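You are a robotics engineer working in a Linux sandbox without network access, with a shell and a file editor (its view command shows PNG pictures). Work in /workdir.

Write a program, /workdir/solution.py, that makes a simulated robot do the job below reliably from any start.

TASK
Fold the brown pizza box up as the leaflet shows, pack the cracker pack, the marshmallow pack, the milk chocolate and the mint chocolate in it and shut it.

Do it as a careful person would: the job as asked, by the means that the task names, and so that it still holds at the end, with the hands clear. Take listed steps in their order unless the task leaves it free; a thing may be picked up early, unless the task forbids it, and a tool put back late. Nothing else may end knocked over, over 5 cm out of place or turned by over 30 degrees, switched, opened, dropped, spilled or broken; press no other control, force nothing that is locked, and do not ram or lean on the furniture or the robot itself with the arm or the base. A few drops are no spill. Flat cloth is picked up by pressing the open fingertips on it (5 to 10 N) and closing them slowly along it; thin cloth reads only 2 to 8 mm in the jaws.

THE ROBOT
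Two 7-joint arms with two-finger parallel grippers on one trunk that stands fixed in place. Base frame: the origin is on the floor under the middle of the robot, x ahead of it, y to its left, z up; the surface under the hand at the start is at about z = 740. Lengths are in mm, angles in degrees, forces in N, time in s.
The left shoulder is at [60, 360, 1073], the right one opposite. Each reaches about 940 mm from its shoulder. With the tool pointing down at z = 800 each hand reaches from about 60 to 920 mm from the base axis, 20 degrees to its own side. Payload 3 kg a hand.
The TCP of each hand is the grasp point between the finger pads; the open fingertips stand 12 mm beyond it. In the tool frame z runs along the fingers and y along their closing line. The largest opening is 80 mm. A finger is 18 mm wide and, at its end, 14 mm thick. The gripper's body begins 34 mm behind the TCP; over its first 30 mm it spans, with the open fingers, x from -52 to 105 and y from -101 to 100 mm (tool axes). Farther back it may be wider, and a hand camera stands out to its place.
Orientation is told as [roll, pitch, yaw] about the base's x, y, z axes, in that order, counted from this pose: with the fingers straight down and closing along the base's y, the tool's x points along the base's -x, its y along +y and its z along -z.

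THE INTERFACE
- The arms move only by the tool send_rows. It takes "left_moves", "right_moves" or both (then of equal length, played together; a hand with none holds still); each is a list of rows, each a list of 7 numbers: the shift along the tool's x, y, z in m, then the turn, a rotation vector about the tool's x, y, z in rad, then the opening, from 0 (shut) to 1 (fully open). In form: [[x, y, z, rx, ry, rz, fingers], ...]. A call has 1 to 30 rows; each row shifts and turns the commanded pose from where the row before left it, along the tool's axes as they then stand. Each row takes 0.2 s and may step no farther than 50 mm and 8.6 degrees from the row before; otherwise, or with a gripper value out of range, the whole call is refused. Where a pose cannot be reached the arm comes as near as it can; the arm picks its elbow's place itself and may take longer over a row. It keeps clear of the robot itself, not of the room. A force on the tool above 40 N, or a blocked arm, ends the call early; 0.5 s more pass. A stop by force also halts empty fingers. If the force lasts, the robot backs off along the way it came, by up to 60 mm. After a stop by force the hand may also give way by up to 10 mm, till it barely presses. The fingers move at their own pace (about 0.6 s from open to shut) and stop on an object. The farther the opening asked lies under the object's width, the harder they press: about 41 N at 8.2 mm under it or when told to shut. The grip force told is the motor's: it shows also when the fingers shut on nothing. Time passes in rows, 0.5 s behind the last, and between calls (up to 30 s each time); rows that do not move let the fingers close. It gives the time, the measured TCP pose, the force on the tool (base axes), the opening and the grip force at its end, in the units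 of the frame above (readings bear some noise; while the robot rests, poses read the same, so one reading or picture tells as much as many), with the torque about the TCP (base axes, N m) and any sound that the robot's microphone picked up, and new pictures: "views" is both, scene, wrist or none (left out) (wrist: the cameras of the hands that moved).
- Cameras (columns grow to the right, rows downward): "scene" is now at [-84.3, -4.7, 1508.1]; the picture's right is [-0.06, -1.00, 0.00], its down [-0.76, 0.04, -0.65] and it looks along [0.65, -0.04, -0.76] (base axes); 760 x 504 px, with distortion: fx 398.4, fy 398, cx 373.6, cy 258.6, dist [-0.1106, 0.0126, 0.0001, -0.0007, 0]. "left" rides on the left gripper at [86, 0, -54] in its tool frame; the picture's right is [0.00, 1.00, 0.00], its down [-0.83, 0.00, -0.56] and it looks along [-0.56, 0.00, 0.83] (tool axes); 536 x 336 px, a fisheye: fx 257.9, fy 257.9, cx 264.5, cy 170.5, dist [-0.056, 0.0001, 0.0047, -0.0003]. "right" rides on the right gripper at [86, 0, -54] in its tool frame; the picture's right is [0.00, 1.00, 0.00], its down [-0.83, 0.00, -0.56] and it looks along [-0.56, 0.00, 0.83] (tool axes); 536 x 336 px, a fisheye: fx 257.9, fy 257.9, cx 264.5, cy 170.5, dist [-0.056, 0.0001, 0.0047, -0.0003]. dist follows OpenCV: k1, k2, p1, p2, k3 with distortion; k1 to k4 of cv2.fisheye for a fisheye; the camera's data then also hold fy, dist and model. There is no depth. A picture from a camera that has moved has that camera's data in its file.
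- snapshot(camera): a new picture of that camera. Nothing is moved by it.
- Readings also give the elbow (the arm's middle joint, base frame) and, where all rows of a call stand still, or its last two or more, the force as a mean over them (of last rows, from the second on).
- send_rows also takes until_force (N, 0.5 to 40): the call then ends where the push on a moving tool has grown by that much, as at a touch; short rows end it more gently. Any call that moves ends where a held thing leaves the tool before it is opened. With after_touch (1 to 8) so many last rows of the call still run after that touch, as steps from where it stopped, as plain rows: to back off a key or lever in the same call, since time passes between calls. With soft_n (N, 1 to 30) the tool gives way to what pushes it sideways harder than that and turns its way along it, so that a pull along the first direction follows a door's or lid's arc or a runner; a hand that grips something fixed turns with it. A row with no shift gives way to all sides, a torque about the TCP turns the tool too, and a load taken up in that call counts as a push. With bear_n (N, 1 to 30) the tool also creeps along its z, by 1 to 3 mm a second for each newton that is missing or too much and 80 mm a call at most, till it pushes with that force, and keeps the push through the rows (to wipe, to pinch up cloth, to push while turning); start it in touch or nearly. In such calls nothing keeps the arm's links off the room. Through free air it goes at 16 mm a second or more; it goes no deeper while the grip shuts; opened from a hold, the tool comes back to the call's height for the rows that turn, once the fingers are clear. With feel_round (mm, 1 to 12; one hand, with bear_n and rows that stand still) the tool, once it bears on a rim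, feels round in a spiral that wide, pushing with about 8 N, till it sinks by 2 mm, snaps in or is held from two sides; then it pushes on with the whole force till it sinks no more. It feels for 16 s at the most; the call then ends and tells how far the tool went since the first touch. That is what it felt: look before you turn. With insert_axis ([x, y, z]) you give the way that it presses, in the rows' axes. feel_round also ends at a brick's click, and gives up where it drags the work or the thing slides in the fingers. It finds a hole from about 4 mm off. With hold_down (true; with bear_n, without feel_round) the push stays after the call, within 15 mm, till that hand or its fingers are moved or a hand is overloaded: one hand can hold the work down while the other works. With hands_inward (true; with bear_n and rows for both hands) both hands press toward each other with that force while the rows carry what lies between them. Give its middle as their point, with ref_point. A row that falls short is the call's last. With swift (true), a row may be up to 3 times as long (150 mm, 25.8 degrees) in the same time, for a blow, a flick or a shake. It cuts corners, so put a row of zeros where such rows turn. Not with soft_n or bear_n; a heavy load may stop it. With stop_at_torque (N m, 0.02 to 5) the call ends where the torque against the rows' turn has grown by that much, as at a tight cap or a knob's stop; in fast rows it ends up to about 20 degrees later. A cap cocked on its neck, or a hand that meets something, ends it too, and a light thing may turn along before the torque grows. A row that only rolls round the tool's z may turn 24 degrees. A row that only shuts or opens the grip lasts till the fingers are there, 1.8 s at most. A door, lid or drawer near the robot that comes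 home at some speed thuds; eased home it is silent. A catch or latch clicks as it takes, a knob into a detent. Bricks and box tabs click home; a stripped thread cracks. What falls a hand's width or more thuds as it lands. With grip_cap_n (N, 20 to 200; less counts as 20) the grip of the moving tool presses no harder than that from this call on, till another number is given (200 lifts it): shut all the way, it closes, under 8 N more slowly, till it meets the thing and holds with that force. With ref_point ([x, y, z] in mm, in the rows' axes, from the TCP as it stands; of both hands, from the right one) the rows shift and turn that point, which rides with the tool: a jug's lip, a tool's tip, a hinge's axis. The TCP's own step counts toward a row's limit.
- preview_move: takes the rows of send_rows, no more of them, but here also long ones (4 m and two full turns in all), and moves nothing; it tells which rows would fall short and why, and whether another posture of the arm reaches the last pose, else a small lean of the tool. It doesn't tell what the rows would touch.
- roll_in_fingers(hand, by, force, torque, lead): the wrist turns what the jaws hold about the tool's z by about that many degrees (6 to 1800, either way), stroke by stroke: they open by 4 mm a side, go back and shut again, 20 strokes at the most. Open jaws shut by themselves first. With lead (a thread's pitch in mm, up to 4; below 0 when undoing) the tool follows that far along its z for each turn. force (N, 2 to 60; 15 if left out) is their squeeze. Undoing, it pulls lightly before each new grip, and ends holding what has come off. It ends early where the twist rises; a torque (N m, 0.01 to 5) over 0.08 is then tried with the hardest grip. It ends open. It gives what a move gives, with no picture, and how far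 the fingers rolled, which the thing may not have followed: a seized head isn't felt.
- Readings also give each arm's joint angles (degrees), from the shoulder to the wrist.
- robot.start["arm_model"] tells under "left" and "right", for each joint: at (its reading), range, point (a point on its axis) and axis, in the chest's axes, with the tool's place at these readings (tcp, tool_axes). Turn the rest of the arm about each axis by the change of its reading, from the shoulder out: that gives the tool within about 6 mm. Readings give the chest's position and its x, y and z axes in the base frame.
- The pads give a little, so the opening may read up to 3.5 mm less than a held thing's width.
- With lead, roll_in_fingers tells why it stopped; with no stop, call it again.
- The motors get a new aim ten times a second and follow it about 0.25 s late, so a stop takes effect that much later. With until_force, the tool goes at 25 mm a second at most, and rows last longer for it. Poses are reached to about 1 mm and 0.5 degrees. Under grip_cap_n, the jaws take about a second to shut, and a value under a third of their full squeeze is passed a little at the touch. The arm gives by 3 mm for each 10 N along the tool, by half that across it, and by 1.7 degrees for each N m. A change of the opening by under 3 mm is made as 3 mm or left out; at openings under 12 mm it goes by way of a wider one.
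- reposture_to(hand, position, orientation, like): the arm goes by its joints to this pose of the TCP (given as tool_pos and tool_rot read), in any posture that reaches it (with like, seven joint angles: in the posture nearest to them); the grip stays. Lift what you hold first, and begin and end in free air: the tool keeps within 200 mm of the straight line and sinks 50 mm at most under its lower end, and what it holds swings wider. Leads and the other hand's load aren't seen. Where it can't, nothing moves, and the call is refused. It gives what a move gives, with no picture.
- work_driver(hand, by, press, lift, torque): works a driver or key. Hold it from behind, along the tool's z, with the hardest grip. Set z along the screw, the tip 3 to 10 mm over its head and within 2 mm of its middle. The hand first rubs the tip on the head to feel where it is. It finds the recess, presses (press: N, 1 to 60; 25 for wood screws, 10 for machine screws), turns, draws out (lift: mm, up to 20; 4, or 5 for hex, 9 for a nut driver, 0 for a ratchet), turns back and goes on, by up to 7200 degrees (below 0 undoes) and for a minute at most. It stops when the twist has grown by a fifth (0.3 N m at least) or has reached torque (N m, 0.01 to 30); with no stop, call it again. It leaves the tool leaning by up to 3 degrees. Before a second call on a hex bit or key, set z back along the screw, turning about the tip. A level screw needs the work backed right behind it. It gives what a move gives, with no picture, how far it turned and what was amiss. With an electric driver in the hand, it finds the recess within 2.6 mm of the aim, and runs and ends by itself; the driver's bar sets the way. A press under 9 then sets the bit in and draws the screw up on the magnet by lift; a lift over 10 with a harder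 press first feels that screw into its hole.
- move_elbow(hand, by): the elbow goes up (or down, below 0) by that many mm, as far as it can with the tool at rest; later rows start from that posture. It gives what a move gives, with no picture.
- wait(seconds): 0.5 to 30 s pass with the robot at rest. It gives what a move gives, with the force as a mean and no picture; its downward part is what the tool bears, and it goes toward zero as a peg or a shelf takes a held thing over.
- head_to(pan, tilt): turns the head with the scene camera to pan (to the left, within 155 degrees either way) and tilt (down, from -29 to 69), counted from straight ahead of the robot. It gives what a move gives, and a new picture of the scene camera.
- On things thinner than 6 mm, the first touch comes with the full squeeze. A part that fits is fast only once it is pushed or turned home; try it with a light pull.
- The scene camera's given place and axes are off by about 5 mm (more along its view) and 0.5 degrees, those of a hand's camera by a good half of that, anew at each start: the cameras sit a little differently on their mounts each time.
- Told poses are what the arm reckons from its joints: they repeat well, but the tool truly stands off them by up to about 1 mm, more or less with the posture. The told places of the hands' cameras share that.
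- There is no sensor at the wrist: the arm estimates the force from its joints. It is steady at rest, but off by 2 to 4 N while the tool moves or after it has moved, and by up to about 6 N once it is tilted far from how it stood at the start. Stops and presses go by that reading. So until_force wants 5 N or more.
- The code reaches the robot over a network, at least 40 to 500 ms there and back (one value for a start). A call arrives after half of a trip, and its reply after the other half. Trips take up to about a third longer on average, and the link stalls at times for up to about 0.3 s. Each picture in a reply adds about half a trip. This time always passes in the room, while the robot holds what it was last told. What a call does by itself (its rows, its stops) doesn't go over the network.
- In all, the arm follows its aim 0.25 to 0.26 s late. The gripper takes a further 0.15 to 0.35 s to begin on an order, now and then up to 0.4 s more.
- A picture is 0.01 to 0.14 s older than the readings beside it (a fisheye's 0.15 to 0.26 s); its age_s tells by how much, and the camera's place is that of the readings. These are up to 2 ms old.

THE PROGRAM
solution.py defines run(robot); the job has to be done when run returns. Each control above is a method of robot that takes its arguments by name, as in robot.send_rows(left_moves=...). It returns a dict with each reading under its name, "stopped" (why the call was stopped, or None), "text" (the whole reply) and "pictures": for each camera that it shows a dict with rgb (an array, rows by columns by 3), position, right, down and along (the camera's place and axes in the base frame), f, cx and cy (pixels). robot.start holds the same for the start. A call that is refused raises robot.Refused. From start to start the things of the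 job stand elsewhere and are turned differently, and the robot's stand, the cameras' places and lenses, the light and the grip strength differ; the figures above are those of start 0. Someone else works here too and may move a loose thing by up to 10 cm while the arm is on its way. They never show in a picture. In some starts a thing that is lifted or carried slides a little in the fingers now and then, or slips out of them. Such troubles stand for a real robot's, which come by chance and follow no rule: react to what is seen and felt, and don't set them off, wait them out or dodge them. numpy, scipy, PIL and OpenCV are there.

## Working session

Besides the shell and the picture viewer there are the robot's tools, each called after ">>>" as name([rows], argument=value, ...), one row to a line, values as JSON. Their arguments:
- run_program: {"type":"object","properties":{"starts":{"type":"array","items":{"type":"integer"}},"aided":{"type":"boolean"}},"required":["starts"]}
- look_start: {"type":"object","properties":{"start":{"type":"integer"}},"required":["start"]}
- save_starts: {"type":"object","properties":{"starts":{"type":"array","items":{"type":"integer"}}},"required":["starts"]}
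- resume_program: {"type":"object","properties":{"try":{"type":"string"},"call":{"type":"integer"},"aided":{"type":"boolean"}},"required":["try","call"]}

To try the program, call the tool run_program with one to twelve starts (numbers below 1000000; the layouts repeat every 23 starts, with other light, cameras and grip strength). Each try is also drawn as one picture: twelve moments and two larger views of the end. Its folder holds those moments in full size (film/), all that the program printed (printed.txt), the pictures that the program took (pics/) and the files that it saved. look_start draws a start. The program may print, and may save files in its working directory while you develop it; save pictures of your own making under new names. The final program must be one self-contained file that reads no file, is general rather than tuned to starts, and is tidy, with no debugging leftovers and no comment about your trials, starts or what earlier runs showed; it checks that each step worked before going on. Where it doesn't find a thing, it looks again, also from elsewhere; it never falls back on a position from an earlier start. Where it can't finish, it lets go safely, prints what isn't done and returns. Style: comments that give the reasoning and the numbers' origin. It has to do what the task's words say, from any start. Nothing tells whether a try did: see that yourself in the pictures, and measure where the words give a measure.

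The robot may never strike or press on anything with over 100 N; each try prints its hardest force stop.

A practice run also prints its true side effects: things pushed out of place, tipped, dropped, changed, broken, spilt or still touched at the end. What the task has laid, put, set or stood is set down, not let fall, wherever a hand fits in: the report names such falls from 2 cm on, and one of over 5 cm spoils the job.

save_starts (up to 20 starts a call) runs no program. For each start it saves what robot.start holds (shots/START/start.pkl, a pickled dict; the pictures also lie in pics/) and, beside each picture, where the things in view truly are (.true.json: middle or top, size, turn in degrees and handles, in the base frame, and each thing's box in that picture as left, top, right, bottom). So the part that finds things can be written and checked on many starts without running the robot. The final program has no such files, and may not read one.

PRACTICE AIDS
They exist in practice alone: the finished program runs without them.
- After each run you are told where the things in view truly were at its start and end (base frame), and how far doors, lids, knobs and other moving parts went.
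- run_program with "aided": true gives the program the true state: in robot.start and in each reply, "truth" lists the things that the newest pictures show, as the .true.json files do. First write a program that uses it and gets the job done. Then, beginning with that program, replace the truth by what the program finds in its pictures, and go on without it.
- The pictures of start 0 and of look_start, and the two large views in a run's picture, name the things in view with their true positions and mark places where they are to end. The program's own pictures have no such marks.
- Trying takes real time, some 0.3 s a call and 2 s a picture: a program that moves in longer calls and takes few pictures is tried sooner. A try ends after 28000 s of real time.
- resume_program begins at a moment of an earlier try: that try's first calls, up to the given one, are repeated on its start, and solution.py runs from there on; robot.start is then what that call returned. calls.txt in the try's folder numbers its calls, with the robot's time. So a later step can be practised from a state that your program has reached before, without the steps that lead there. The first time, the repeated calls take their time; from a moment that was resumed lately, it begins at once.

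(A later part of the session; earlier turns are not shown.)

```bash
cd /workdir; cat dev/p1.py
```

```text
# ---------------------------------------------------------------------------------------------------
# The blank.  All figures were measured on rectified pictures of it.  The card is 3 mm thick and folds
# about its middle plane.
# ---------------------------------------------------------------------------------------------------
HALF = 1.5
FLOOR_X, FLOOR_Y, WALL = 79, 84, 47.5
TIP_Y = -184                        # free edge of the inner wall, between its two tabs
BACK, LID, LID_X, RIM = 49, 159, 74.5, 40     # back wall, lid length and half width, wings' and flap's width
LID_Y, FLAP_Y = FLOOR_Y + BACK, FLOOR_Y + BACK + LID


def both_sides(half):
    return half + [(-x, y) for x, y in half[::-1]]


def make_panels():
    """name: (kind of fold, parent, point on the crease, direction away from the parent, convex outline)"""
    panels = {
        'floor': (None, None, (0, 0), Y, both_sides([(79, -84), (79, 84)])),
        'front': ('front', 'floor', (0, -84), -Y, both_sides([(79.5, -131.5), (79.5, -84)])),
        'top': ('top', 'front', (0, -131.5), -Y, both_sides([(77, -138.5), (77, -131.5)])),
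        'inner': ('inner', 'top', (0, -138.5), -Y, both_sides([(75, TIP_Y), (75, -138.5)])),
        'back': ('back', 'floor', (0, 84), Y, both_sides([(79.5, 84), (79.5, LID_Y)])),
        'lid': ('lid', 'back', (0, LID_Y), Y, both_sides([(LID_X, LID_Y), (LID_X, FLAP_Y)])),
        'flap': ('flap', 'lid', (0, FLAP_Y), Y, both_sides([(69, FLAP_Y), (58, FLAP_Y + RIM)]))}
    wing = [(7, 0), (9, 10), (17, 20), (30, 31), (51, 40), (137, 40), (152, 0)]
    for hand, k in SIDE.items():
        def mirrored(outline):
            return [(k * x, y) for x, y in outline]
        side = hand + ' side'
        panels[side] = (side, 'floor', (k * 79, 0), k * X, mirrored([(79, -81), (126.5, -81), (126.5, 81), (79, 81)]))
        for end, e, y in ((' front ear', -1, -81), (' back ear', 1, 81)):
            panels[hand + end] = (hand + end, side, (0, y), e * Y, mirrored(
                [(82, y), (125, y), (125, e * 119 - 1), (116, e * 138.5 - 1), (82, e * 138.5 - 1)]))
        panels[hand + ' tab'] = (None, 'inner', (0, 0), Y, mirrored([(26, -187), (60, -187), (60, TIP_Y), (26, TIP_Y)]))
        panels[hand + ' wing'] = (hand + ' wing', 'lid', (k * LID_X, 0), k * X,
                                  mirrored([(LID_X + r, LID_Y + d) for d, r in wing]))
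    return panels


PANELS = make_panels()
# Creases show as dark lines while both their panels lie flat: (the outer panel, from, to).
CREASES = [('front', (-72, -84), (72, -84)), ('back', (-72, 84), (72, 84)), ('lid', (-68, LID_Y), (68, LID_Y)),
           ('flap', (-62, FLAP_Y), (62, FLAP_Y))]
CREASES += [(hand + part, (k * x, y0), (k * x, y1)) for hand, k in SIDE.items()
            for part, x, y0, y1 in ((' side', FLOOR_X, -72, 76), (' wing', LID_X, 150, 278))]


def fold_up(folds):
    """Where each panel's flat coordinates lie in the box frame, as (R, t), for these crease angles."""
    places = {}
    for name, (_, parent, point, away, _) in PANELS.items():
        R, t = places.get(parent, (np.eye(3), HALF * Z))
        Q, point = turn(np.cross(away, Z), folds.get(name, 0)), vec(*point, 0)
        places[name] = R @ Q, t + R @ (point - Q @ point)
    return places


def spaced(a, b, step=6):
    """Points along the line from a to b, clear of its ends, and its direction."""
    a, b = np.array(a, float), np.array(b, float)
    n = int(np.linalg.norm(b - a) / step)
    return [(a + (b - a) * (i + 1) / (n + 1), unit(b - a)) for i in range(n)]


def make_marks():
    """Sample points on both faces' edges of every panel, and on the creases."""
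    marks = []
    for index, panel in enumerate(PANELS.values()):
        outline = panel[4]
        for a, b in zip(outline, outline[1:] + outline[:1]):
            marks += [(index, p, d, False) for z in (-HALF, HALF) for p, d in spaced((*a, z), (*b, z))]
    for name, a, b in CREASES:
        marks += [(list(PANELS).index(name), p, d, True) for p, d in spaced((*a, HALF), (*b, HALF))]
    return [np.array(column) for column in zip(*marks)]


MARK_PANEL, MARK_POINT, MARK_ALONG, MARK_CREASE = make_marks()


def mark_places(places, which=slice(None), shift=0.0):
    R, t = (np.array(part)[MARK_PANEL[which]] for part in zip(*places.values()))
    return np.einsum('nij,nj->ni', R, MARK_POINT[which] + shift * MARK_ALONG[which]) + t


def shadow(eye, points, z=0.0):
    """Where the rays from the eye through the points meet the level z."""
    return eye + (points - eye) * ((z - eye[2]) / (points[..., 2:] - eye[2]))


def visible_marks(eye, places):
    """The marks to be seen from the eye (box frame).  Card that lies flat is bright and raised card is dark,
    so these are the rim of the flat card that is not hidden, and the creases in it.  Gives their numbers,
    their shadows on the table and their outward normals there."""
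    origin, scale = vec(-450, -450), 2
    lying, raised = (np.zeros((1050 * scale, 900 * scale), np.uint8) for _ in range(2))
    flat = np.array([R[2, 2] > cos(5) for R, _ in places.values()])
    for (R, t), panel, lies in zip(places.values(), PANELS.values(), flat):
        corners = np.array([(x, y, z) for x, y in panel[4] for z in (-HALF, HALF)]) @ R.T + t
        hull = cv2.convexHull(np.round((shadow(eye, corners)[:, :2] - origin) * scale * 16).astype(np.int32))
        cv2.fillConvexPoly(lying if lies else raised, hull, 1, shift=4)
    spots = shadow(eye, mark_places(places))
    normals = np.cross(unit(shadow(eye, mark_places(places, shift=1.0)) - spots + 1e-9 * X), Z)

    def bright(distance):
        u, v = np.round(((spots + distance * normals)[:, :2] - origin) * scale).astype(int).T
        u, v = u.clip(0, lying.shape[1] - 1), v.clip(0, lying.shape[0] - 1)
        return lying[v, u] > raised[v, u]

    normals[bright(3)] *= -1
    rim = bright(-4) & bright(-1.2) & ~(bright(0.8) | bright(3) | bright(6)) & ~MARK_CREASE
    crease = MARK_CREASE & flat[MARK_PANEL] & bright(-5) & bright(0) & bright(5)
    which = np.flatnonzero(rim | crease)
    return which, spots[which], normals[which]


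# ---------------------------------------------------------------------------------------------------
# Pictures
# ---------------------------------------------------------------------------------------------------
class View:
    """A picture with its camera.  mount corrects the told place: a shift (mm) and a turn (degrees)."""

    def __init__(self, name, picture, mount):
        self.name, self.picture = name, picture
        self.told_axes = Rotation.from_matrix(np.array([picture[k] for k in ('right', 'down', 'along')]).T).as_matrix()
        self.remount(mount)
        self.logs = np.log(cv2.GaussianBlur(np.asarray(picture['rgb'], np.float32), (0, 0), 0.7) + 4)
        r, g, b = np.moveaxis(self.logs, 2, 0)
        # Card is lighter and yellower than wood.  Green set against this mix of red and blue stays the
        # same in shade and under glare; its weight makes hue and lightness count about alike.
        self.card = g + 4 * (g - 0.65 * r - 0.35 * b)
        self.light = (r + g) / 2
        # The hands, the leaflet and glare are far less brown than wood and card: they count as unseen.
        brown = cv2.GaussianBlur(r - b, (0, 0), 1.2)
        self.card[brown < np.percentile(brown, 75) - 0.5] = math.nan

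    def remount(self, mount):
        self.eye = np.array(self.picture['position']) + self.told_axes @ mount[:3]
        self.axes = self.told_axes @ Rotation.from_rotvec(np.radians(mount[3:])).as_matrix()

    def project(self, points):
        x, y, z = np.moveaxis((points - self.eye) @ self.axes, -1, 0)
        c, k = self.picture, self.picture['dist']
        if c['model'] == 'fisheye':
            r = np.hypot(x, y) + 1e-9
            t = np.arctan2(r, z)
            s = t * np.polyval([k[3], k[2], k[1], k[0], 1], t * t) / r
            u, v, seen = x * s, y * s, t < 1.02      # the picture's round rim lies at about 1.05 rad
        else:
            a, b = x / np.maximum(z, 1), y / np.maximum(z, 1)
            r2 = a * a + b * b
            s = np.polyval([k[4], k[1], k[0], 1], r2)
            u = a * s + 2 * k[2] * a * b + k[3] * (r2 + 2 * a * a)
            v = b * s + k[2] * (r2 + 2 * b * b) + 2 * k[3] * a * b
            seen = r2 < 2
        return np.where(seen[..., None], np.stack([c['f'] * u + c['cx'], c['fy'] * v + c['cy']], -1), -9.0)

    def sample(self, image, points):
        """The image's values at a 2-D array of points; NaN outside the picture."""
        uv = self.project(points).astype(np.float32)
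        return cv2.remap(image, uv[..., 0], uv[..., 1], cv2.INTER_LINEAR, borderValue=(math.nan,) * 4)


def grid(frame, xs, ys, z=0.0):
    x, y = np.meshgrid(xs, ys)
    return frame.out(np.stack([x, y, np.full(x.shape, float(z))], -1))


def slopes(image, blur, soft):
    """The image's gradient, scaled so that any edge well above soft counts about 1."""
    image = cv2.GaussianBlur(image, (0, 0), blur)
    g = np.nan_to_num(np.stack(np.gradient(image)[::-1], -1))
    return (g / (np.linalg.norm(g, axis=-1, keepdims=True) + soft)).astype(np.float32)


def search_box(views, frame, folds, reach, turns):
    """The frame within reach of the given one at which the box's outline best follows the edges in the views."""
    cell, radius = 3, 130                       # mm per cell; cells to the farthest point of the outline
    span = np.arange(-radius - reach // cell, radius + reach // cell + 1) * cell
    maps = [slopes(v.sample(v.card, grid(frame, span, span)), 1.2, 0.04) for v in views]
    outlines = [visible_marks(frame.into(v.eye), fold_up(folds)) for v in views]
    best = -1, frame
    for angle in turns:
        score = 0
        for edges, (which, spots, normals) in zip(maps, outlines):
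            keep, R = ~MARK_CREASE[which], turn(Z, angle)
            u, v = (np.round(spots[keep] @ R.T / cell).astype(int)[:, :2] + radius).clip(0, 2 * radius).T
            pattern = np.zeros((2 * radius + 1, 2 * radius + 1, 2), np.float32)
            pattern[v, u] = -(normals[keep] @ R.T)[:, :2] / keep.sum()
            score = score + cv2.matchTemplate(edges, pattern, cv2.TM_CCORR) / len(views)
        row, column = np.unravel_index(score.argmax(), score.shape)
        if score.max() > best[0]:
            best = score.max(), frame.moved(span[column + radius], span[row + radius], angle)
    return best[1]


def find_edges(view, frame, folds, reach):
    """Looks across each visible mark, up to reach mm either way, for the card's edge or the crease's line."""
    which, spots, normals = visible_marks(frame.into(view.eye), fold_up(folds))
    step, arm = 0.5, 5                          # an edge is compared 2.5 mm to either side, a line 4 mm
    offsets = np.arange(-reach - 8 * step, reach + 8.5 * step, step)
    across = spots[:, None] + offsets[None, :, None] * normals[:, None]
    strips = [frame.out(across + side * np.cross(normals, Z)[:, None]) for side in (-2, 0, 2)]
    card, light = (np.mean([view.sample(image, s) for s in strips], 0) for image in (view.card, view.light))
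    n = len(offsets)

    def at(profile, shift):
        return profile[:, 8 + shift:n - 8 + shift]

    edge = sum(at(card, -k) - at(card, k) for k in range(1, arm + 1)) / arm
    line = (at(light, -8) + at(light, 8)) / 2 - (at(light, -2) + at(light, 0) + at(light, 2)) / 3
    # Scaled by the least contrast that stands out from the grain of wood and card.
    strength = np.where(MARK_CREASE[which, None], line / 0.025, edge / 0.15)
    inside = np.isfinite(strength).all(1)
    strength = np.nan_to_num(strength)
    peak = strength.argmax(1).clip(1, strength.shape[1] - 2)
    a, b, c = (strength[np.arange(len(peak)), peak + k] for k in (-1, 0, 1))
    found = inside & (b > 1) & (b >= a) & (b >= c)
    offset = offsets[8 + peak] + step * (a - c) / (2 * (a - 2 * b + c) - 1e-9)
    # The card's cut face is darker than its top, so a lower edge shows 0.5 mm too far in, an upper one too far out.
    offset -= np.where(MARK_CREASE[which], 0, MARK_POINT[which, 2] / 3)
    points = frame.out(spots + offset[:, None] * normals)[found]
    normals = normals[found] @ frame.axes.T
    pixels = np.linalg.norm(view.project(points + normals) - view.project(points), axis=1)
    return dict(which=which[found], rays=(points - view.eye) @ view.axes, normals=normals,
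                weight=pixels.clip(0, 1.2), expected=which[inside])


def fit_box(views, frame, folds, free=(), mounts=None, reach=7):
    """Fits the box's place, the crease angles named in free and, if given, the cameras' mounts to the views.
    Gives the frame, the folds, and for each panel how many marks were met and how many were in view."""
    folds, names = dict(folds), list(mounts or ())
    mount_error = vec(3, 3, 3, 0.3, 0.3, 0.3)       # of a hand's camera, by the robot's data sheet

    def unpack(p):
        for i, name in enumerate(names):
            mounts[name] = p[3 + len(free) + 6 * i:][:6].copy()
        for view in views:
            if view.name in names:
                view.remount(mounts[view.name])
        return frame.moved(*p[:3]), {**folds, **dict(zip(free, p[3:]))}

    def misses(p):
        place, angles = unpack(p)
        places, z = fold_up(angles), frame.origin[2]
        return [e['weight'] * np.sum(e['normals'] * (shadow(v.eye, place.out(mark_places(places, e['which'])), z)
                                                     - shadow(v.eye, v.eye + e['rays'] @ v.axes.T, z)), 1)
                for v, e in zip(views, edges)]

    def residuals(p):
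        # The weak pull toward the last values keeps what the views do not show from running off.
        return np.concatenate(misses(p) + [0.02 * (p - start)] + [mounts[n] / mount_error for n in names])

    for width in (reach, reach / 2 + 1, 3, 2.5):
        edges = [find_edges(view, frame, folds, width) for view in views]
        start = np.concatenate([np.zeros(3), [folds.get(n, 0) for n in free]] + [mounts[n] for n in names])
        p = least_squares(residuals, start, loss='cauchy', f_scale=width / 5, x_scale='jac', max_nfev=10).x
        met = np.concatenate([e['which'][abs(miss) < 1.2] for e, miss in zip(edges, misses(p))])
        frame, folds = unpack(p)
    counts = [np.bincount(MARK_PANEL[marks], minlength=len(PANELS))
              for marks in (met, np.concatenate([e['expected'] for e in edges]))]
    return frame, folds, dict(zip(PANELS, zip(*counts)))


def share_met(counts, names=PANELS):
    met, expected = np.sum([counts[name] for name in names], 0)
    return met / max(expected, 8)
```

```bash
cd /workdir; cat dev/p1b.py dev/p2.py
```

```text
def card_colour(view, frame):
    """The card's log colour in this camera, which takes out its colour cast."""
    logs = view.sample(view.logs, grid(frame, np.arange(-70, 71, 5), np.arange(-120, 280, 5), 2 * HALF))
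    return np.nanmedian(logs.reshape(-1, 3), axis=0)


# Length, width and height, measured on the pictures.
PACKS = {'cracker pack': (105, 55, 22), 'marshmallow pack': (75, 52, 24),
         'milk chocolate': (70, 30, 16), 'mint chocolate': (70, 30, 16)}


def pack_mask(name, logs):
    """Where log colours, taken against the card's, are the pack's.  Each bound lies halfway between the
    pack's colour and the nearest of wood, card, paper and glare."""
    r, g, b = np.moveaxis(logs, 2, 0)
    red, yellow = r - g, g - b
    if name == 'cracker pack':
        return (red < -0.28) & (yellow < -0.42)
    if name == 'marshmallow pack':
        return (red - yellow > 0.3) & (red > -0.04) & (yellow < -0.12) & (r > np.nanmedian(r) - 0.7)
    if name == 'mint chocolate':
        return (red < -0.25) & (yellow - red > 0.2)
    # Wood in deep shade has the orange pack's hue, but is dark.
    return (yellow + 0.55 * (r - np.nanmedian(r)) > 0.42) & (red > 0.08) & (yellow > 0.1)


def find_pack(view, card, name, around, reach, cell=1.0):
    """The frame (x along its length) of the pack that lies on the level of around, within reach; else None."""
    length, width, height = PACKS[name]
    span = np.arange(-reach, reach + cell, cell)
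    points = grid(around, span, span, height)
    logs = view.sample(view.logs, points) - card
    if not np.isfinite(logs).any():
        return None
    mask = cv2.morphologyEx(pack_mask(name, logs).astype(np.uint8), cv2.MORPH_OPEN, np.ones((2, 2), np.uint8))
    size = int(9 / cell) | 1                    # bridges the lettering
    mask = cv2.morphologyEx(mask, cv2.MORPH_CLOSE, cv2.getStructuringElement(cv2.MORPH_ELLIPSE, (size, size)))
    best = 1, None
    for contour in cv2.findContours(mask, cv2.RETR_EXTERNAL, cv2.CHAIN_APPROX_NONE)[0]:
        if cv2.contourArea(cv2.convexHull(contour)) * cell ** 2 < 0.6 * length * width:
            continue
        rim = points[contour[:, 0, 1], contour[:, 0, 0]] - around.axes @ vec(cell / 2, cell / 2, 0)
        _, _, angle = cv2.minAreaRect(rim[:, :2].astype(np.float32))
        for yaw in (angle, angle + 90):
            frame = Frame(*rim.mean(0)[:2], around.origin[2], yaw)
            local, eye = frame.into(rim)[:, :2], frame.into(view.eye)
            low, high, size = local.min(0), local.max(0), vec(length, width)
            # The sides that face the camera may show in the mask; the far edges are the top's own.
            near = np.where(eye[:2] < low, low, np.where(eye[:2] > high, high, eye[:2])) - eye[:2]
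            sides = abs(near) * height / eye[2]
            extra = high - low + cell - size
            misfit = np.max(np.maximum(-extra, extra - sides) / (4 + 2 * cell + 0.05 * size))
            middle = (low + high) / 2 + np.sign(near) * extra.clip(0, sides) / 2
            if misfit < best[0]:
                best = misfit, frame.moved(*middle, 0)
    return best[1]


def find_table(view, frame):
    """The corner of the table near the flat blank, as a frame whose x and y run along its edges."""
    cell, half, piece = 2, 220, 10
    span = np.arange(-half, half + 1) * cell
    points = grid(frame, span, span)
    blank = np.zeros(points.shape[:2], np.uint8)
    for panel in PANELS.values():
        cv2.fillConvexPoly(blank, np.round(np.array(panel[4]) / cell + half).astype(np.int32), 1)
    # The top differs from floor and wall now in lightness, now only in hue.
    logs = view.sample(view.logs, points) - card_colour(view, frame)
    image = logs @ np.array([(0.5, 3), (0.5, -3), (0, 0)], np.float32)
    # Left out: the blank, the packs with their shadows, and the robot's own stand, which reaches to x = 160.
    packs = np.any([pack_mask(name, logs) for name in PACKS], 0).astype(np.uint8)
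    packs = cv2.dilate(cv2.erode(packs, np.ones((4, 4), np.uint8)), np.ones((25, 25), np.uint8))
    image[(cv2.dilate(blank, np.ones((7, 7), np.uint8)) + packs > 0) | (points[..., 0] < 190)] = math.nan

    def steps(angle):
        """The contrast at each step along rays, 20 mm wide, that run in this direction."""
        warp = cv2.getRotationMatrix2D((half, half), angle, 1)
        turned = cv2.warpAffine(image, warp, blank.shape, borderValue=(math.nan,) * 4)[:-1]
        change = np.pad(turned[:, 4:] - turned[:, :-4], ((0, 0), (2, 2), (0, 0)))
        return np.linalg.norm(change.reshape(-1, piece, 2 * half + 1, 2).mean(1), axis=-1).clip(0, 0.4)

    def corner(angle):
        """The top is smooth, so its edge is the first line, 80 to 340 mm out, that two thirds of the rays on
        it cross.  The wood's grain stays below the bound."""
        rays, offsets = (steps(angle), steps(angle + 90)[::-1]), [40, 40]
        for k in (0, 1, 0, 1):
            on_top = rays[k][:(half + offsets[1 - k]) // piece, half + 40:half + 170]
            count = np.isfinite(on_top).sum(0)
            profile = np.where(count >= 8, np.sort(on_top, 0)[count // 3, np.arange(len(count))], 0)
            first = np.argmax(profile > 0.1)
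            if profile[first] <= 0.1:
                return None
            offsets[k] = 40 + first + profile[first:first + 4].argmax()
        return frame.moved(0, 0, angle).moved(offsets[0] * cell, offsets[1] * cell, 180)

    # All long lines in sight, of the top, its frame and the floor's boards, run along the table's edges.
    angle = max(np.arange(0, 90, 1.0), key=lambda a: sum(np.sum(np.nansum(steps(a + b), 0) ** 3) for b in (0, 90)))
    corners = [c for c in map(corner, angle + np.arange(0, 360, 90)) if c]
    return min(corners, key=lambda c: c.origin[0], default=None)


# ---------------------------------------------------------------------------------------------------
# The arms
# ---------------------------------------------------------------------------------------------------
TIP = 12                            # the fingertips stand this far beyond the TCP
FINGER_X, FINGER_Y = 9, 14          # half a finger's width, and its thickness at the tip
DOWN = np.diag([-1.0, 1.0, -1.0])   # the tool's axes at the orientation [0, 0, 0]
SHOULDER = {hand: vec(60, -360 * k, 1073) for hand, k in SIDE.items()}
# From the arm model: upper arm and forearm span 719 mm, the wrist's middle lies 210 mm behind the TCP and
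# 88 mm beside the tool's axis, and joint 7 turns from -209 to 119.
STRETCH = 705


class Slip(Trouble):
    """What the jaws held has left them."""


def hand_at(tip, along, camera, opening=0):
    """The pose with the middle of the fingertips at tip, the fingers along a direction and the camera to a side."""
    z = unit(along)
    x = unit(camera - z * (z @ camera))
    return Pose(np.asarray(tip, float) - TIP * z, np.array([x, np.cross(z, x), z]).T, opening)


def corner_at(point, outward, lean=0, camera=1):
    """Shut fingers whose lower edge is at the point, ready to push against outward.  The hand leans outward by
    lean; its camera is on the outer side (1) or the inner one (-1)."""
    across = outward * cos(lean) - Z * sin(lean)
    return hand_at(point + FINGER_X * across, -Z * cos(lean) - outward * sin(lean), camera * across)


def raised(pose, up):
    return pose._replace(p=pose.p + up * Z)


def drawn_back(pose, distance):
    return pose._replace(p=pose.p - distance * pose.R[:, 2])


def reach_of(hand, pose):
    """How far the arm has to span for the pose (p may be many points), and about where its joint 7 then stands."""
    x, y, z = np.moveaxis((SHOULDER[hand] - pose.p) @ pose.R, -1, 0)
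    twist = wrap(45 - SIDE[hand] * np.degrees(np.arctan2(y, x)), 360) - 45
    beyond, radius = twist - np.clip(twist, -203, 113), np.hypot(x, y)
    return np.sqrt((z + 210) ** 2 + radius ** 2 + 88 ** 2 - 2 * 88 * radius * cos(beyond)), twist


class Arms:
    """Moves the hands through poses in the base frame.  Keeps the commanded poses, from which rows count."""

    def __init__(self, robot):
        self.robot, self.reply = robot, robot.start
        self.aim = {hand: self.measured(hand) for hand in HANDS}

    def measured(self, hand):
        R = Rotation.from_euler('xyz', self.reply[hand + '_tool_rot'], degrees=True).as_matrix() @ DOWN
        return Pose(vec(*self.reply[hand + '_tool_pos']), R, self.opening(hand))

    def opening(self, hand):
        return self.reply[hand + '_opening']

    def force(self, hand):
        return vec(*self.reply[hand + '_contact_force'])

    def wait(self, seconds):
        self.reply = self.robot.wait(seconds=seconds)

    def take_measured(self, hand):
        self.aim[hand] = self.measured(hand)._replace(opening=self.aim[hand].opening)

    def reposture(self, hand, pose, elbow_out=True):
        """Goes to a pose in free air, in a set posture: rows alone let the posture drift.  With the elbows out
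        and low, both hands can work close together.  Says whether the robot could do it."""
        span, twist = reach_of(hand, pose)
        x, y, _ = pose.p - SHOULDER[hand]
        like = [-25, 30, 53, 133, -42, 36, min(twist + 36, 115)] if elbow_out else [
            SIDE[hand] * math.degrees(math.atan2(y, x)), span / 8 - 25, 0, min(250 - span / 4, 150), 0, 40,
            np.clip(twist, -205, 115)]
        rpy = Rotation.from_matrix(pose.R @ DOWN).as_euler('xyz', degrees=True)
        try:
            self.reply = self.robot.reposture_to(hand=hand, position=pose.p.tolist(), orientation=rpy.tolist(),
                                                 like=[float(angle) for angle in like])
        except self.robot.Refused:
            return False
        self.take_measured(hand)
        return not self.reply['stopped']

    def track(self, paths, step=40, rows=1):
        """Cuts straight moves through the poses into rows of at most step mm and 8 degrees, alike for both hands."""
        tracks, last = {hand: [] for hand in paths}, self.aim
        for poses in zip(*paths.values()):
            goals = dict(zip(paths, poses))
            shifts = {h: goal.p - last[h].p for h, goal in goals.items()}
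            turns = {h: Rotation.from_matrix(last[h].R.T @ goal.R) for h, goal in goals.items()}
            n = math.ceil(max(rows, *(np.linalg.norm(s) / step for s in shifts.values()),
                              *(math.degrees(t.magnitude()) / 8 for t in turns.values())) - 1e-6)
            for h, goal in goals.items():
                tracks[h] += [Pose(last[h].p + shifts[h] * k / n,
                                   last[h].R @ Rotation.from_rotvec(turns[h].as_rotvec() * k / n).as_matrix(),
                                   goal.opening) for k in range(1, n + 1)]
            last = goals
        return tracks

    def send(self, tracks, **options):
        """One call.  Gives the number of the row in which it was stopped, or 0."""
        for hand, track in tracks.items():
            options[hand + '_moves'] = [
                [*(a.R.T @ (b.p - a.p) / 1000).tolist(), *Rotation.from_matrix(a.R.T @ b.R).as_rotvec().tolist(),
                 float(np.clip(b.opening / 80, 0, 1))] for a, b in zip([self.aim[hand]] + track, track)]
        self.reply = self.robot.send_rows(**options)
        self.aim.update({hand: track[-1] for hand, track in tracks.items()})
        stopped = self.reply['stopped']
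        for hand in HANDS:
            if stopped or hand + ' hand out of reach' in self.reply['text']:
                self.take_measured(hand)
        if stopped and 'held thing' in stopped:
            raise Slip(stopped)
        row = re.search(r'row (\d+)', stopped or '')
        return int(row[1]) if row else int(bool(stopped))

    def move(self, paths, step=40, rows=1, **options):
        """Moves the hands through their lists of poses.  A brief peak of force stops the robot and makes both
        hands give way; they then rejoin their paths a little before that row.  A third stop is a real obstacle."""
        tracks, stops = self.track(paths, step, rows), 0
        goals = {hand: track[-1] for hand, track in tracks.items()}
        while any(tracks.values()):
            before = dict(self.aim)
            row = self.send({hand: track[:30] for hand, track in tracks.items()}, **options)
            if row:
                stops += 1
                if stops == 3:
                    raise Trouble(self.reply['stopped'])
                length = len(max(tracks.values(), key=len))
                tracks = {h: ([before[h]] + tracks.get(h, [before[h]] * length))[max(row - 3, 0):] for h in HANDS}
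                rejoin = self.track({hand: track[:1] for hand, track in tracks.items()}, step=6)
                tracks = {hand: rejoin[hand] + track[1:] for hand, track in tracks.items()}
            else:
                rest = {hand: track[30:] for hand, track in tracks.items()}
                tracks = self.track(rest, 45)
        if any(np.linalg.norm(self.aim[hand].p - goal.p) > 1 for hand, goal in goals.items()):
            self.send({hand: track[:30] for hand, track in self.track({h: [g] for h, g in goals.items()}, step).items()})
            if any(np.linalg.norm(self.aim[hand].p - goal.p) > 8 for hand, goal in goals.items()):
                raise Trouble('a pose is out of reach')

    def lower(self, hand, pose, force):
        """Goes to the pose unless it meets this force on the way.  Says whether it got there."""
        return not self.send(self.track({hand: [pose]}, step=5), until_force=force)
```

```bash
cd /workdir; cat dev/p3.py
```

```text
# ---------------------------------------------------------------------------------------------------
# Room on the table.  The table's frame has its origin at the near corner, x toward the back and y to the left.
# ---------------------------------------------------------------------------------------------------
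DEPTH = 530                         # the leaflet stands at the back of the table, 575 mm from the front edge
Grasp = namedtuple('Grasp', 'hand pose width plain')        # the pose is told in the pack's frame


def on_table(table, points):
    """How far the points lie inside the table's edges."""
    return table.into(points)[..., :2].min(-1)


def block(frame, half_width, front, back, height):
    return frame.moved(0, (front + back) / 2, 0), (2 * half_width, back - front, height)


def clearance(points, blocks):
    """The distance of each point from the nearest block: (the frame under its middle, its size)."""
    gaps = [np.linalg.norm((abs(frame.into(points)) - vec(*size) / (2, 2, 1)).clip(0), axis=-1) for frame, size in blocks]
    return np.min(gaps + [np.full(points.shape[:-1], 100.0)], 0)


def footprint(name):
    length, width, _ = PACKS[name]
    return np.array([(x * length / 2, y * width / 2, 0) for x in np.linspace(-1, 1, 5) for y in (-1, 0, 1)])


def hand_points(pose):
    """Points on the fingers, which flare to 28 mm, and on the underside of the gripper's body and its camera."""
    fingers = [(x, k * (pose.opening / 2 + y), z) for x in (-FINGER_X, FINGER_X) for k in (-1, 1)
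               for y, z in ((0, TIP), (FINGER_Y, TIP), (28, -8))]
    body = [(x, y, z) for x in (-31, 31) for y in range(-100, 101, 25) for z in (-34, -70)]
    return pose.p + np.array(fingers + body + [(-52, 0, -34), (-52, 0, -70), (105, 0, -40)]) @ pose.R.T


def ways_to_grasp(name):
    """(cost, pose in the pack's frame, width between the jaws).  A plain grasp, from straight above across the
    middle, costs nothing.  The others lean, take the pack by an end or askew, and so reach up to 140 mm farther."""
    for quarter, lean, end, skew, tilt in itertools.product(
            range(4), (0, 15, 30, 45, -15, -25), (0, 0.7, 1, -0.7, -1), (0, 12, -12, 25, -25), (0, 10, -10)):
        length, width = PACKS[name][:2][::-1 if quarter % 2 else 1]
        between = width / cos(skew) + 2 * FINGER_X * abs(sin(skew))
        if between > 75 or end * lean < 0:
            continue
        place = Frame(0, 0, 0, 90 * quarter).moved(-end * (length / 2 - 1 - width / 2 * abs(sin(skew))), 0, skew)
        R = turn(X, tilt) @ turn(Y, -lean) @ np.diag([1.0, -1.0, -1.0])
        # Upright fingertips end a third of the way up the pack; leaning ones keep 4 mm off the table.
        tip = max(PACKS[name][2] / 3, 4 + FINGER_X * abs(sin(lean)) + (between / 2 + 20) * abs(sin(tilt)))
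        cost = abs(lean) / 12 + 3 * abs(end) + abs(skew) / 6 + abs(tilt) / 2.5 + max(0, between - 60) / 2.5
        yield cost, place.pose(Pose((tip + TIP * cos(lean)) * Z, R, min(80, between + 18))), width


def best_grasp(name, pack, blocks):
    """The cheapest grasp that an arm reaches and that keeps the hand off the blocks, with its cost."""
    best = math.inf, None
    for cost, local, width in sorted(ways_to_grasp(name), key=lambda way: way[0]):
        if cost > best[0]:
            break
        pose = pack.pose(local)
        for hand in HANDS:
            span, twist = reach_of(hand, pose)
            # The left hand is the one that packs, and its joint 7 stands at -45 to 45 over the box.
            total = cost + 0.8 * max(0, span - STRETCH + 5) + (hand == 'right') + abs(twist) / 500
            if span < 716 and total < best[0] and clearance(hand_points(pose), blocks).min() > 2:
                best = total, Grasp(hand, local, width, cost == 0 and hand == 'left' and span < STRETCH + 3)
    return best


def free_spot(name, pack, grasp, table, keep_off, others):
    """Where to lay the pack: off the blocks keep_off, with room for the fingers, in the left hand's plain reach."""
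    shifts = grid(Frame(0, 0, 0, 0), np.arange(300, 850, 8), np.arange(-250, 700, 8)).reshape(-1, 1, 3)
    shifts = shifts[(on_table(table, shifts) > 30)[:, 0] & (table.into(shifts)[:, 0, 0] < DEPTH - 50)]
    plain = Pose(20 * Z, DOWN, PACKS[name][1] + 18)
    best = math.inf, None
    for angle in (0, 30, -30, 60, -60, 90, -90):
        frame = Frame(0, 0, TABLE_Z, pack.yaw + angle)
        outline, held = frame.out(footprint(name)) + shifts, frame.pose(grasp.pose)
        room = np.minimum(clearance(outline, keep_off + others), on_table(table, outline)).min(1)
        hand = np.concatenate([hand_points(held), hand_points(frame.pose(plain))[:12]]) + shifts
        span, twist = reach_of(grasp.hand, held._replace(p=held.p + shifts[:, 0]))
        turned = twist - reach_of(grasp.hand, pack.pose(grasp.pose))[1]
        later = np.linalg.norm((shifts[:, 0] - SHOULDER['left'])[:, :2], axis=1)
        cost = ((14 - room).clip(0) + (8 - clearance(hand, others).min(1)).clip(0) - room.clip(0, 35) / 15
                + (span - STRETCH).clip(0) + (420 - span).clip(0) + (abs(twist + 45) - 150).clip(0) + (abs(turned) - 150).clip(0)
                + (later - 765).clip(0) / 4 + np.linalg.norm((shifts[:, 0] - pack.origin)[:, :2], axis=1) / 120 + abs(angle) / 90)
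        if cost.min() < best[0]:
            best = cost.min(), Frame(*shifts[cost.argmin(), 0, :2], TABLE_Z, frame.yaw)
    return best


def place_box(table, poses, supported, overhanging=(), near=None):
    """The box frame at which the arms reach these (hand, pose), the supported points (x, y, margin) lie on the
    table and the overhanging ones beyond it.  Best is square to the robot, a little to the right of its middle."""
    shifts = grid(Frame(0, 0, 0, 0), np.arange(420, 620, 3), np.arange(-280, 140, 3)).reshape(-1, 3)
    best = math.inf, None
    for yaw in np.arange(-125, -84, 5) if near is None else near.yaw + np.arange(-25, 26, 5):
        frame = Frame(0, 0, TABLE_Z, yaw)
        cost = np.linalg.norm(shifts - (480, -115, 0), axis=1) / 50 + abs(yaw + 90) / 4
        if near is not None:
            cost += np.linalg.norm((shifts - near.origin)[:, :2], axis=1) / 25 + abs(yaw - near.yaw) / 4
        for hand, pose in poses:
            pose = frame.pose(pose)
            pose = pose._replace(p=pose.p + shifts)
            # Nearer than 360 mm to its own shoulder, an arm swings its wrist inward, toward the other one.
            cost += (reach_of(hand, pose)[0] - STRETCH + 10).clip(0) + (table.into(pose.p)[:, 0] - DEPTH + 30).clip(0)
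            cost += (360 - np.linalg.norm((pose.p - SHOULDER[hand])[:, :2], axis=1)).clip(0)
        for sign, points in ((1, supported), (-1, overhanging)):
            for x, y, margin in points:
                cost += (margin - sign * on_table(table, frame.out((x, y, 0)) + shifts)).clip(0)
        if cost.min() < best[0]:
            best = cost.min(), Frame(*shifts[cost.argmin(), :2], TABLE_Z, yaw)
    return best[1]


def apart(a, b, lever=200):
    """How far two frames are apart, with their turn counted at this distance."""
    return np.linalg.norm(a.origin - b.origin) + lever * abs(math.radians(wrap(a.yaw - b.yaw)))


def between_frames(a, b, step):
    return [a.toward(b, share) for share in np.linspace(0, 1, int(apart(a, b) / step) + 2)]


# ---------------------------------------------------------------------------------------------------
# Poses at the box, in the box frame
# ---------------------------------------------------------------------------------------------------
SIDE_Y, WING_Y = 25, 227            # where the fingers push: the flat blank balances at the first


def lookout(hand):
    """High over the hand's own side; its camera then sees the whole box."""
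    return hand_at((SIDE[hand] * 130, 40, 220), -Z, SIDE[hand] * X, 80)


def edge_grip(hand, frame, y, tilt):
    """Shut fingers on the table against the side edge of the blank, leaning by tilt toward their shoulder."""
    outward, point = SIDE[hand] * X, vec(SIDE[hand] * (FLOOR_X + WALL), y, 0)
    pose = corner_at(point, outward, -3)
    Q = turn(unit(np.cross(Z, frame.into(SHOULDER[hand]) - point)), tilt)
    pose = Pose(point + Q @ (pose.p - point), Q @ pose.R, 0)
    return raised(pose, -(pose.p + pose.R @ vec(0, 0, TIP))[2] + abs(pose.R[2, :2]) @ (FINGER_X, FINGER_Y))


def edge_grips(frame):
    """The grip on both edges that is nearest to the point of balance and in reach, and its y."""
    for y, tilt in ((SIDE_Y, 0), (SIDE_Y, 6), (-40, 6), (-100, 6), (-100, 12), (-100, 17)):
        grips = {hand: edge_grip(hand, frame, y, 0) for hand in HANDS}
        for hand in HANDS:
            if reach_of(hand, frame.pose(grips[hand]))[0] > STRETCH - 8:
                grips[hand] = edge_grip(hand, frame, y, tilt)
        if all(reach_of(hand, frame.pose(grip))[0] < STRETCH - 8 for hand, grip in grips.items()):
            break
    return grips, y


def on_lid(back, lid, along, inside=0.0):
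    """The point so far along the lid from its crease and so far off its inner side, at these two crease angles."""
    slope = back + lid
    return vec(0, FLOOR_Y + BACK * cos(back) + along * cos(slope) - inside * sin(slope),
               HALF + BACK * sin(back) + along * sin(slope) + inside * cos(slope))


def on_flap(back, lid, flap, along, inside=0.0):
    slope = back + lid + flap
    return on_lid(back, lid, LID) + along * vec(0, cos(slope), sin(slope)) + inside * vec(0, -sin(slope), cos(slope))


def rear_finger_at(point, lean=0):
    """The wide open right hand with the tip of its rear pad at the point; the front finger is lower by lean."""
    return hand_at(point - 40 * vec(0, cos(lean), sin(lean)), vec(0, sin(lean), -cos(lean)), X, 80)


def backstop(x, y, z):
    """The left hand's shut fingers behind the back wall, leaning out of the right hand's way."""
    return corner_at(vec(x, y + FINGER_X, z), vec(-sin(40), cos(40), 0), 35)


def front_clamp(x=0, z=10, lean=0, opening=30):
    """The left hand astride the finished front wall."""
    return hand_at((x, -80.5, z), -Z * cos(lean) + X * sin(lean), -X, opening)


def plan_places(table):
    """Where the box is to lie for its walls, for its flap, and for packing and shutting."""
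    squeezes = [(h, corner_at(vec(SIDE[h] * x, y, 0), SIDE[h] * X, -6)) for h in HANDS for x, y in ((131, SIDE_Y), (119, WING_Y))]
    ears = [(h, hand_at((SIDE[h] * x, y, 31), -Z, SIDE[h] * X)) for h in HANDS for x, y in ((79, -123), (125, -75))]
    # The front wall is lifted from beyond the table's edge, while its crease lies on the table.
    walls = place_box(table, squeezes + ears, [(0, -FLOOR_Y, 20), (-131, SIDE_Y, 10), (131, SIDE_Y, 10)],
                      [(x, TIP_Y + 7, 14) for x in (-FINGER_Y, 0, FINGER_Y)])
    flap = [('right', corner_at(vec(0, FLAP_Y + RIM + 5, 0), Y, -6, -1)), ('left', front_clamp())]
    shut = [('right', hand_at((0, FLAP_Y + 13, 16), -Z, X)), ('right', rear_finger_at(vec(0, -20, 50))),
            ('left', backstop(-25, 100, 32))]
    corners = [(x, -87, 10) for x in (-FLOOR_X, FLOOR_X)]
    flap_place = place_box(table, flap, [(0, -FLOOR_Y, 5), (0, FLAP_Y + RIM, 30)], near=walls)
    return walls, flap_place, place_box(table, shut, corners, near=flap_place)
```

```bash
cd /workdir; sed -n 1,330p dev/p4.py
```

```text
# ---------------------------------------------------------------------------------------------------
# The job
# ---------------------------------------------------------------------------------------------------
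# Where each pack goes, in this order: x, y, the direction of its length and the height of its underside.  The floor
# has no room for all four and the fingers, so the chocolates lie on the big packs, 43 mm high under a lid at 46.
PLACES = {'cracker pack': (0, 45, 0, 3), 'marshmallow pack': (0, -26, 90, 3),
          'milk chocolate': (0, 45, 0, 25), 'mint chocolate': (0, -26, 90, 27)}


class Job:
    def __init__(self, robot):
        self.robot, self.arms = robot, Arms(robot)
        self.mounts = {camera: np.zeros(6) for camera in ('scene', *HANDS)}
        self.card = {}              # the card's colour in each camera
        self.box = self.table = self.places = None
        self.folds = {}             # the angle of each crease that is not flat
        self.packs = {}             # the frames of the packs that lie on the table
        self.views = []

    # ---- Moving ----

    def go(self, hand, *poses, **options):
        """One hand through poses in the box frame."""
        self.arms.move({hand: [self.box.pose(pose) for pose in poses]}, **options)

    def go_together(self, hands, at, *points, **options):
        """The hands through the poses at(hand, *point) in the box frame."""
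        self.arms.move({hand: [self.box.pose(at(hand, *point)) for point in points] for hand in hands}, **options)

    def rise(self, hands, height):
        aim = self.arms.aim
        self.arms.move({hand: [raised(aim[hand], max(0, TABLE_Z + height - aim[hand].p[2]))] for hand in hands})

    def fly(self, hand, pose, elbow_out=True):
        """To a high pose in the base frame, well above all that lies on the table."""
        self.rise([hand], 160)
        if not self.arms.reposture(hand, pose, elbow_out):
            self.arms.move({hand: [pose]})

    def stand_aside(self, *hands):
        """Out of the other hand's way and of the scene camera's view."""
        for hand in hands:
            pose = Pose(vec(470, -400 * SIDE[hand], TABLE_Z + 300), DOWN, 80)
            if np.linalg.norm(self.arms.aim[hand].p - pose.p) > 5:
                self.fly(hand, pose, elbow_out=False)

    def let_go(self):
        """Opens both hands a little and draws them out along their fingers."""
        opened = {hand: self.arms.aim[hand]._replace(opening=min(80, self.arms.opening(hand) + 14)) for hand in HANDS}
        self.arms.move({hand: [pose] for hand, pose in opened.items()}, rows=3, grip_cap_n=200)
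        self.arms.move({hand: [drawn_back(pose, 50 * (pose.p[2] < TABLE_Z + 200))] for hand, pose in opened.items()}, 10)

    def feel_table(self, poses):
        """The table's true height under poses whose fingertips just touch it by reckoning.  The arms' reckoning
        is off by up to 1 mm, too much for card of 3 mm.  A finger beyond the table's edge feels nothing."""
        self.go_together(poses, lambda hand, up: raised(poses[hand], up), (8,))
        self.go_together(poses, lambda hand, up: raised(poses[hand], up), (-2.5,), step=1.5)
        felt = {hand: self.arms.measured(hand).p[2] - self.box.pose(pose).p[2] for hand, pose in poses.items()}
        if max(felt.values()) > 2.2:
            raise Trouble('a finger came down on the card')
        return {hand: height if height > -1.6 else 0.3 for hand, height in felt.items()}

    # ---- Seeing ----

    def view(self, camera):
        return View(camera, self.robot.snapshot(camera=camera)['pictures'][camera], self.mounts[camera])

    def find_blank(self):
        """Finds the flat blank with the scene camera, turning the head if need be."""
        self.stand_aside(*HANDS)
        for pan, tilt in ((-5, 50), (-25, 55), (15, 45)):
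            self.robot.head_to(pan=pan, tilt=tilt)
            scene = self.view('scene')
            frame = search_box([scene], Frame(550, -50, TABLE_Z, -90), {}, 300, range(-120, 121, 3))
            frame, _, counts = fit_box([scene], frame, {}, reach=12)
            if share_met(counts) > 0.4:
                return scene, frame
        raise Trouble('the blank is nowhere to be seen')

    def calibrate(self, frame):
        """The cameras sit up to 11 mm off their told places.  Two views from each hand, turned 120 degrees against
        each other, tell these errors apart from the blank's place."""
        x, y, _ = frame.out((0, 40, 0))
        views = []
        for ahead, yaw in ((-80, 30), (60, 150)):
            poses = {hand: Pose(vec(min(x, 560) + ahead, y - 170 * k, TABLE_Z + 190), turn(Z, k * yaw) @ DOWN, 80)
                     for hand, k in SIDE.items()}
            if views:
                self.arms.move({hand: [pose] for hand, pose in poses.items()})
            else:
                for hand, pose in poses.items():
                    self.fly(hand, raised(pose, 0))
            self.arms.wait(0.5)
            views += [self.view(hand) for hand in HANDS]
        frame = search_box(views, frame, {}, 120, range(-30, 31, 2))
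        mounts = {hand: np.zeros(6) for hand in HANDS}
        for reach in (12, 7):
            frame, _, counts = fit_box(views, frame, {}, mounts=mounts, reach=reach)
        self.mounts.update(mounts)
        return views, frame, share_met(counts)

    def survey(self):
        """Calibrates the cameras on the blank and finds the table's corner and the packs."""
        for _ in range(3):
            self.mounts = {camera: np.zeros(6) for camera in self.mounts}
            scene, rough = self.find_blank()
            views, self.box, share = self.calibrate(rough)
            if share < 0.5 or apart(rough, self.box) > 40:      # hidden, or moved between the pictures
                continue
            self.mounts['scene'][:3] = (self.box.origin - rough.origin) @ scene.told_axes
            scene.remount(self.mounts['scene'])
            self.box, _, _ = fit_box(views + [scene], self.box, {}, mounts=self.mounts)
            self.card = {view.name: card_colour(view, self.box) for view in views + [scene]}
            self.table = next(filter(None, (find_table(view, self.box) for view in [scene] + views)), None)
            if self.table:
                self.places = plan_places(self.table)
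                self.find_packs(PACKS, scene)
                return
        raise Trouble('the blank or the table was not made out')

    def find_packs(self, names, scene=None):
        """Seeks the packs all over the table: with the scene camera, then from above with the left hand's."""
        missing = list(names)
        for spot in (None, (520, 150), (700, 250), (680, -30)):
            if spot:
                self.fly('left', Pose(vec(*spot, TABLE_Z + 240), turn(Z, -30) @ DOWN, 80), elbow_out=False)
                view = self.view('left')
            elif scene:
                view = scene
            else:
                self.stand_aside(*HANDS)
                view = self.view('scene')
            for name in list(missing):
                found = find_pack(view, self.card[view.name], name, Frame(680, 50, TABLE_Z, 0), 420, 2)
                if found:
                    self.packs[name] = found
                    missing.remove(name)
            if not missing:
                return
            self.stand_aside('right')
        raise Trouble('not found: ' + ', '.join(missing))

    def see_packs(self, hand):
        """Brings up to date the packs that lie near the hand's camera.  Gives the names of those that it sees."""
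        view, seen = self.view(hand), []
        for name, last in self.packs.items():
            found = find_pack(view, self.card[hand], name, last, 170)
            if found and np.linalg.norm((found.origin - view.eye)[:2]) < 220:
                self.packs[name] = Frame(*found.origin, last.yaw + wrap(found.yaw - last.yaw, 180))
                seen.append(name)
        return seen

    def look(self):
        """Takes both hands to their lookouts and finds the box anew."""
        self.rise(HANDS, 120)
        goals = {hand: self.box.pose(lookout(hand)) for hand in HANDS}
        # A hand that is out of reach of its lookout looks from as near to it as it gets.
        for hand, goal in goals.items():
            while reach_of(hand, goals[hand])[0] > STRETCH - 20:
                goals[hand] = goal._replace(p=goals[hand].p + 10 * unit((SHOULDER[hand] - goal.p) * (1, 1, 0)))
        self.arms.move({hand: [self.arms.aim[hand]._replace(p=goal.p)] for hand, goal in goals.items()})
        for hand, goal in goals.items():
            self.fly(hand, goal)
        self.views = [self.view(hand) for hand in HANDS]
        self.locate()

    def locate(self):
        frame, _, counts = fit_box(self.views, self.box, self.folds)
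        if share_met(counts) < 0.4:
            frame = search_box(self.views, self.box, self.folds, 120, range(-45, 46, 2))
            frame, _, counts = fit_box(self.views, frame, self.folds)
        self.share = share_met(counts)
        if share_met(counts) < 0.25:
            raise Trouble('the box is not to be seen')
        self.box = frame

    # ---- Taking packs ----

    def blocks_beside(self, name):
        return [(frame, PACKS[other]) for other, frame in self.packs.items() if other != name]

    def box_blocks(self):
        """What stands up of the box."""
        return [block(self.box, 82, -87, 87, 51), block(self.box, 78, 87, FLAP_Y + 30, 42)] if self.folds else []

    def grasp_for(self, name):
        return best_grasp(name, self.packs[name], self.blocks_beside(name) + self.box_blocks())

    def pick(self, name):
        """Looks at the pack from above its grasp, takes it and checks the jaws.  Gives the grasp."""
        for _ in range(6):
            grasp, before = self.grasp_for(name)[1], self.packs[name]
            if not grasp:
                raise Trouble('no way to take the ' + name)
            hand, above = grasp.hand, raised(before.pose(grasp.pose), 85)
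            self.stand_aside(*set(HANDS) - {hand})
            self.fly(hand, raised(above, 70), elbow_out=False)
            self.arms.move({hand: [above]}, 20)
            if name not in self.see_packs(hand):
                self.find_packs([name])
                continue
            pose = self.packs[name].pose(grasp.pose)
            if apart(before, self.packs[name], 40) > 6 and self.grasp_for(name)[1] != grasp:
                continue
            self.arms.move({hand: [raised(pose, 32)]}, 15)
            if self.arms.lower(hand, pose, 12):
                self.arms.move({hand: [pose._replace(opening=0)]}, grip_cap_n=20)
                # The pads give by up to 3.5 mm; a grasp that is askew may stay wider.
                if -5 < self.arms.opening(hand) - grasp.width < pose.opening - grasp.width - 12 + 9 * (grasp.width > 60):
                    return grasp
                self.arms.move({hand: [pose]}, rows=2)
        raise Trouble('could not take the ' + name)

    def release(self, hand, width):
        opened = self.arms.aim[hand]._replace(opening=min(80, max(width, self.arms.opening(hand)) + 7))
        self.arms.move({hand: [opened]}, rows=3)
        self.arms.move({hand: [raised(opened, 45)]}, 12)
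        self.arms.move({hand: [raised(opened, 85)._replace(opening=80)]}, grip_cap_n=200)

    def shift(self, name, keep_off):
        """Lays a pack where it is out of the way and easy to take, lifting it no more than its way needs."""
        grasp = self.pick(name)
        start, others = self.packs[name], self.blocks_beside(name) + self.box_blocks()
        goal = free_spot(name, start, grasp, self.table, keep_off, others)[1]
        way, held = between_frames(start, goal, 25), grasp.pose._replace(opening=0)
        low = np.concatenate([frame.out(np.vstack([footprint(name), hand_points(grasp.pose)])) for frame in way[1:-1] or way])
        up = next(up for up in (6, 31, 57) if up == 57 or clearance(low + up * Z, others).min() > 3)
        try:
            self.arms.move({grasp.hand: [raised(start.pose(held), up)]}, 8)
            self.arms.move({grasp.hand: [raised(frame.pose(held), up) for frame in way[1:]]})
            self.arms.move({grasp.hand: [raised(goal.pose(held), 0.3)]}, 6)
            self.packs[name] = goal
        except Slip:
            pass
        self.release(grasp.hand, grasp.width)
        if name not in self.see_packs(grasp.hand):
            self.find_packs([name])

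    # ---- Setting out ----

    def work_room(self):
        """All that the blank and the fingers will sweep over from now on."""
        walls, flap, shut = self.places
        y = edge_grips(self.box)[1]
        blocks = [block(walls, 153, SIDE_Y - 16, SIDE_Y + 16, 50), block(walls, 141, WING_Y - 16, WING_Y + 16, 50)]
        for frame in between_frames(self.box, walls, 18):
            blocks += [block(frame, *part, 50) for part in (
                (127, -140, 140), (80, -187, FLAP_Y + RIM), (115, LID_Y, FLAP_Y), (153, y - 16, y + 16))]
        return blocks + [block(frame, 85, -90, FLAP_Y + RIM + 25, 50)
                         for frame in between_frames(walls, flap, 25) + between_frames(flap, shut, 25)]

    def clear_packs(self):
        """Moves each pack that is in the way of the folding or cannot be taken plainly, the easiest first."""
        room = self.work_room()
        for _ in range(12):
            to_move = {}
            for name, frame in self.packs.items():
                cost, grasp = self.grasp_for(name)
                if not (grasp and grasp.plain) or clearance(frame.out(footprint(name)), room).min() < 7:
                    to_move[name] = cost + (free_spot(name, frame, grasp, self.table, room, self.blocks_beside(name))[0]
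                                            if grasp else 0)
            if not to_move:
                return
            name = min(to_move, key=to_move.get)
            if to_move[name] == math.inf:       # hemmed in: its nearest neighbour has to go first
                name = min(set(self.packs) - {name}, key=lambda other: apart(self.packs[other], self.packs[name], 0))
            self.shift(name, room)
        raise Trouble('no room was found for the packs')

    def carry(self, goal):
        """Holds the flat blank between two fingertips on its side edges and brings it to the goal."""
        grips, _ = edge_grips(self.box)

        def at(hand, out, up):
            return raised(grips[hand]._replace(p=grips[hand].p + SIDE[hand] * out * X), up + level[hand])

        level = dict.fromkeys(HANDS, 0)
        self.go_together(HANDS, at, (6.5, 60))
        level = self.feel_table({hand: at(hand, 6.5, 0) for hand in HANDS})
        self.go_together(HANDS, at, (6.5, 0.7), step=2)
        # 2.5 mm into each edge gives about 7 N: enough to lift it, a third of what buckles the sides.
        self.go_together(HANDS, at, (-2.5, 0.7), step=1.5)
        self.go_together(HANDS, at, (-2.5, 5.7), step=2)
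        self.arms.move({hand: [frame.pose(at(hand, -2.5, 5.7)) for frame in between_frames(self.box, goal, 16)[1:]]
                        for hand in HANDS})
        self.box = goal
        self.go_together(HANDS, at, (-2.5, 1), step=2)
        self.go_together(HANDS, at, (6.5, 1), step=3)

    def set_out(self):
        """Clears the packs away and lays the blank square in front of the robot, its front end over the edge."""
        for _ in range(5):
            self.clear_packs()
            planned = self.box
            self.look()
            if apart(self.box, planned) < 15:
                if apart(self.box, self.places[0], 100) < 9:
                    return
                self.carry(self.places[0])
                self.look()
                if apart(self.box, self.places[0], 100) < 9:
                    return
        raise Trouble('the blank did not come to its place')

    # ---- Folding ----

    def raise_rims(self, outward, middle, hinge, width, peak, hold):
        """Folds up rims that lie flat on the table, where no finger gets under them: fingertips push on their
        free edges till the creases buckle, follow the edges up, then push the rims over to peak degrees.  A crease
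        springs back to about 0.57 of that.  outward: for each hand the way from middle to its crease."""
        pair, edge = len(outward) == 2, hinge + width

        def at(hand, x, z, lean=-6):
            return corner_at(middle + x * outward[hand] + (z + level[hand]) * Z, outward[hand], lean, 1 if pair else -1)

        def go(*points, **options):
            self.go_together(outward, at, *points, **options)

        def push():
            return np.mean([self.arms.force(hand) @ self.box.axes @ way for hand, way in outward.items()])

        def squeeze(x, z, wanted):
            # A pair of arms yields 1 mm each to at most 3.5 N; one arm against the other's grip 1 mm to 1.8 N.
            for _ in range(5):
                force = push() - idle
                if force > wanted - 2:
                    return x, force
                x -= (wanted - force) / (3.5 if pair else 1.8)
```

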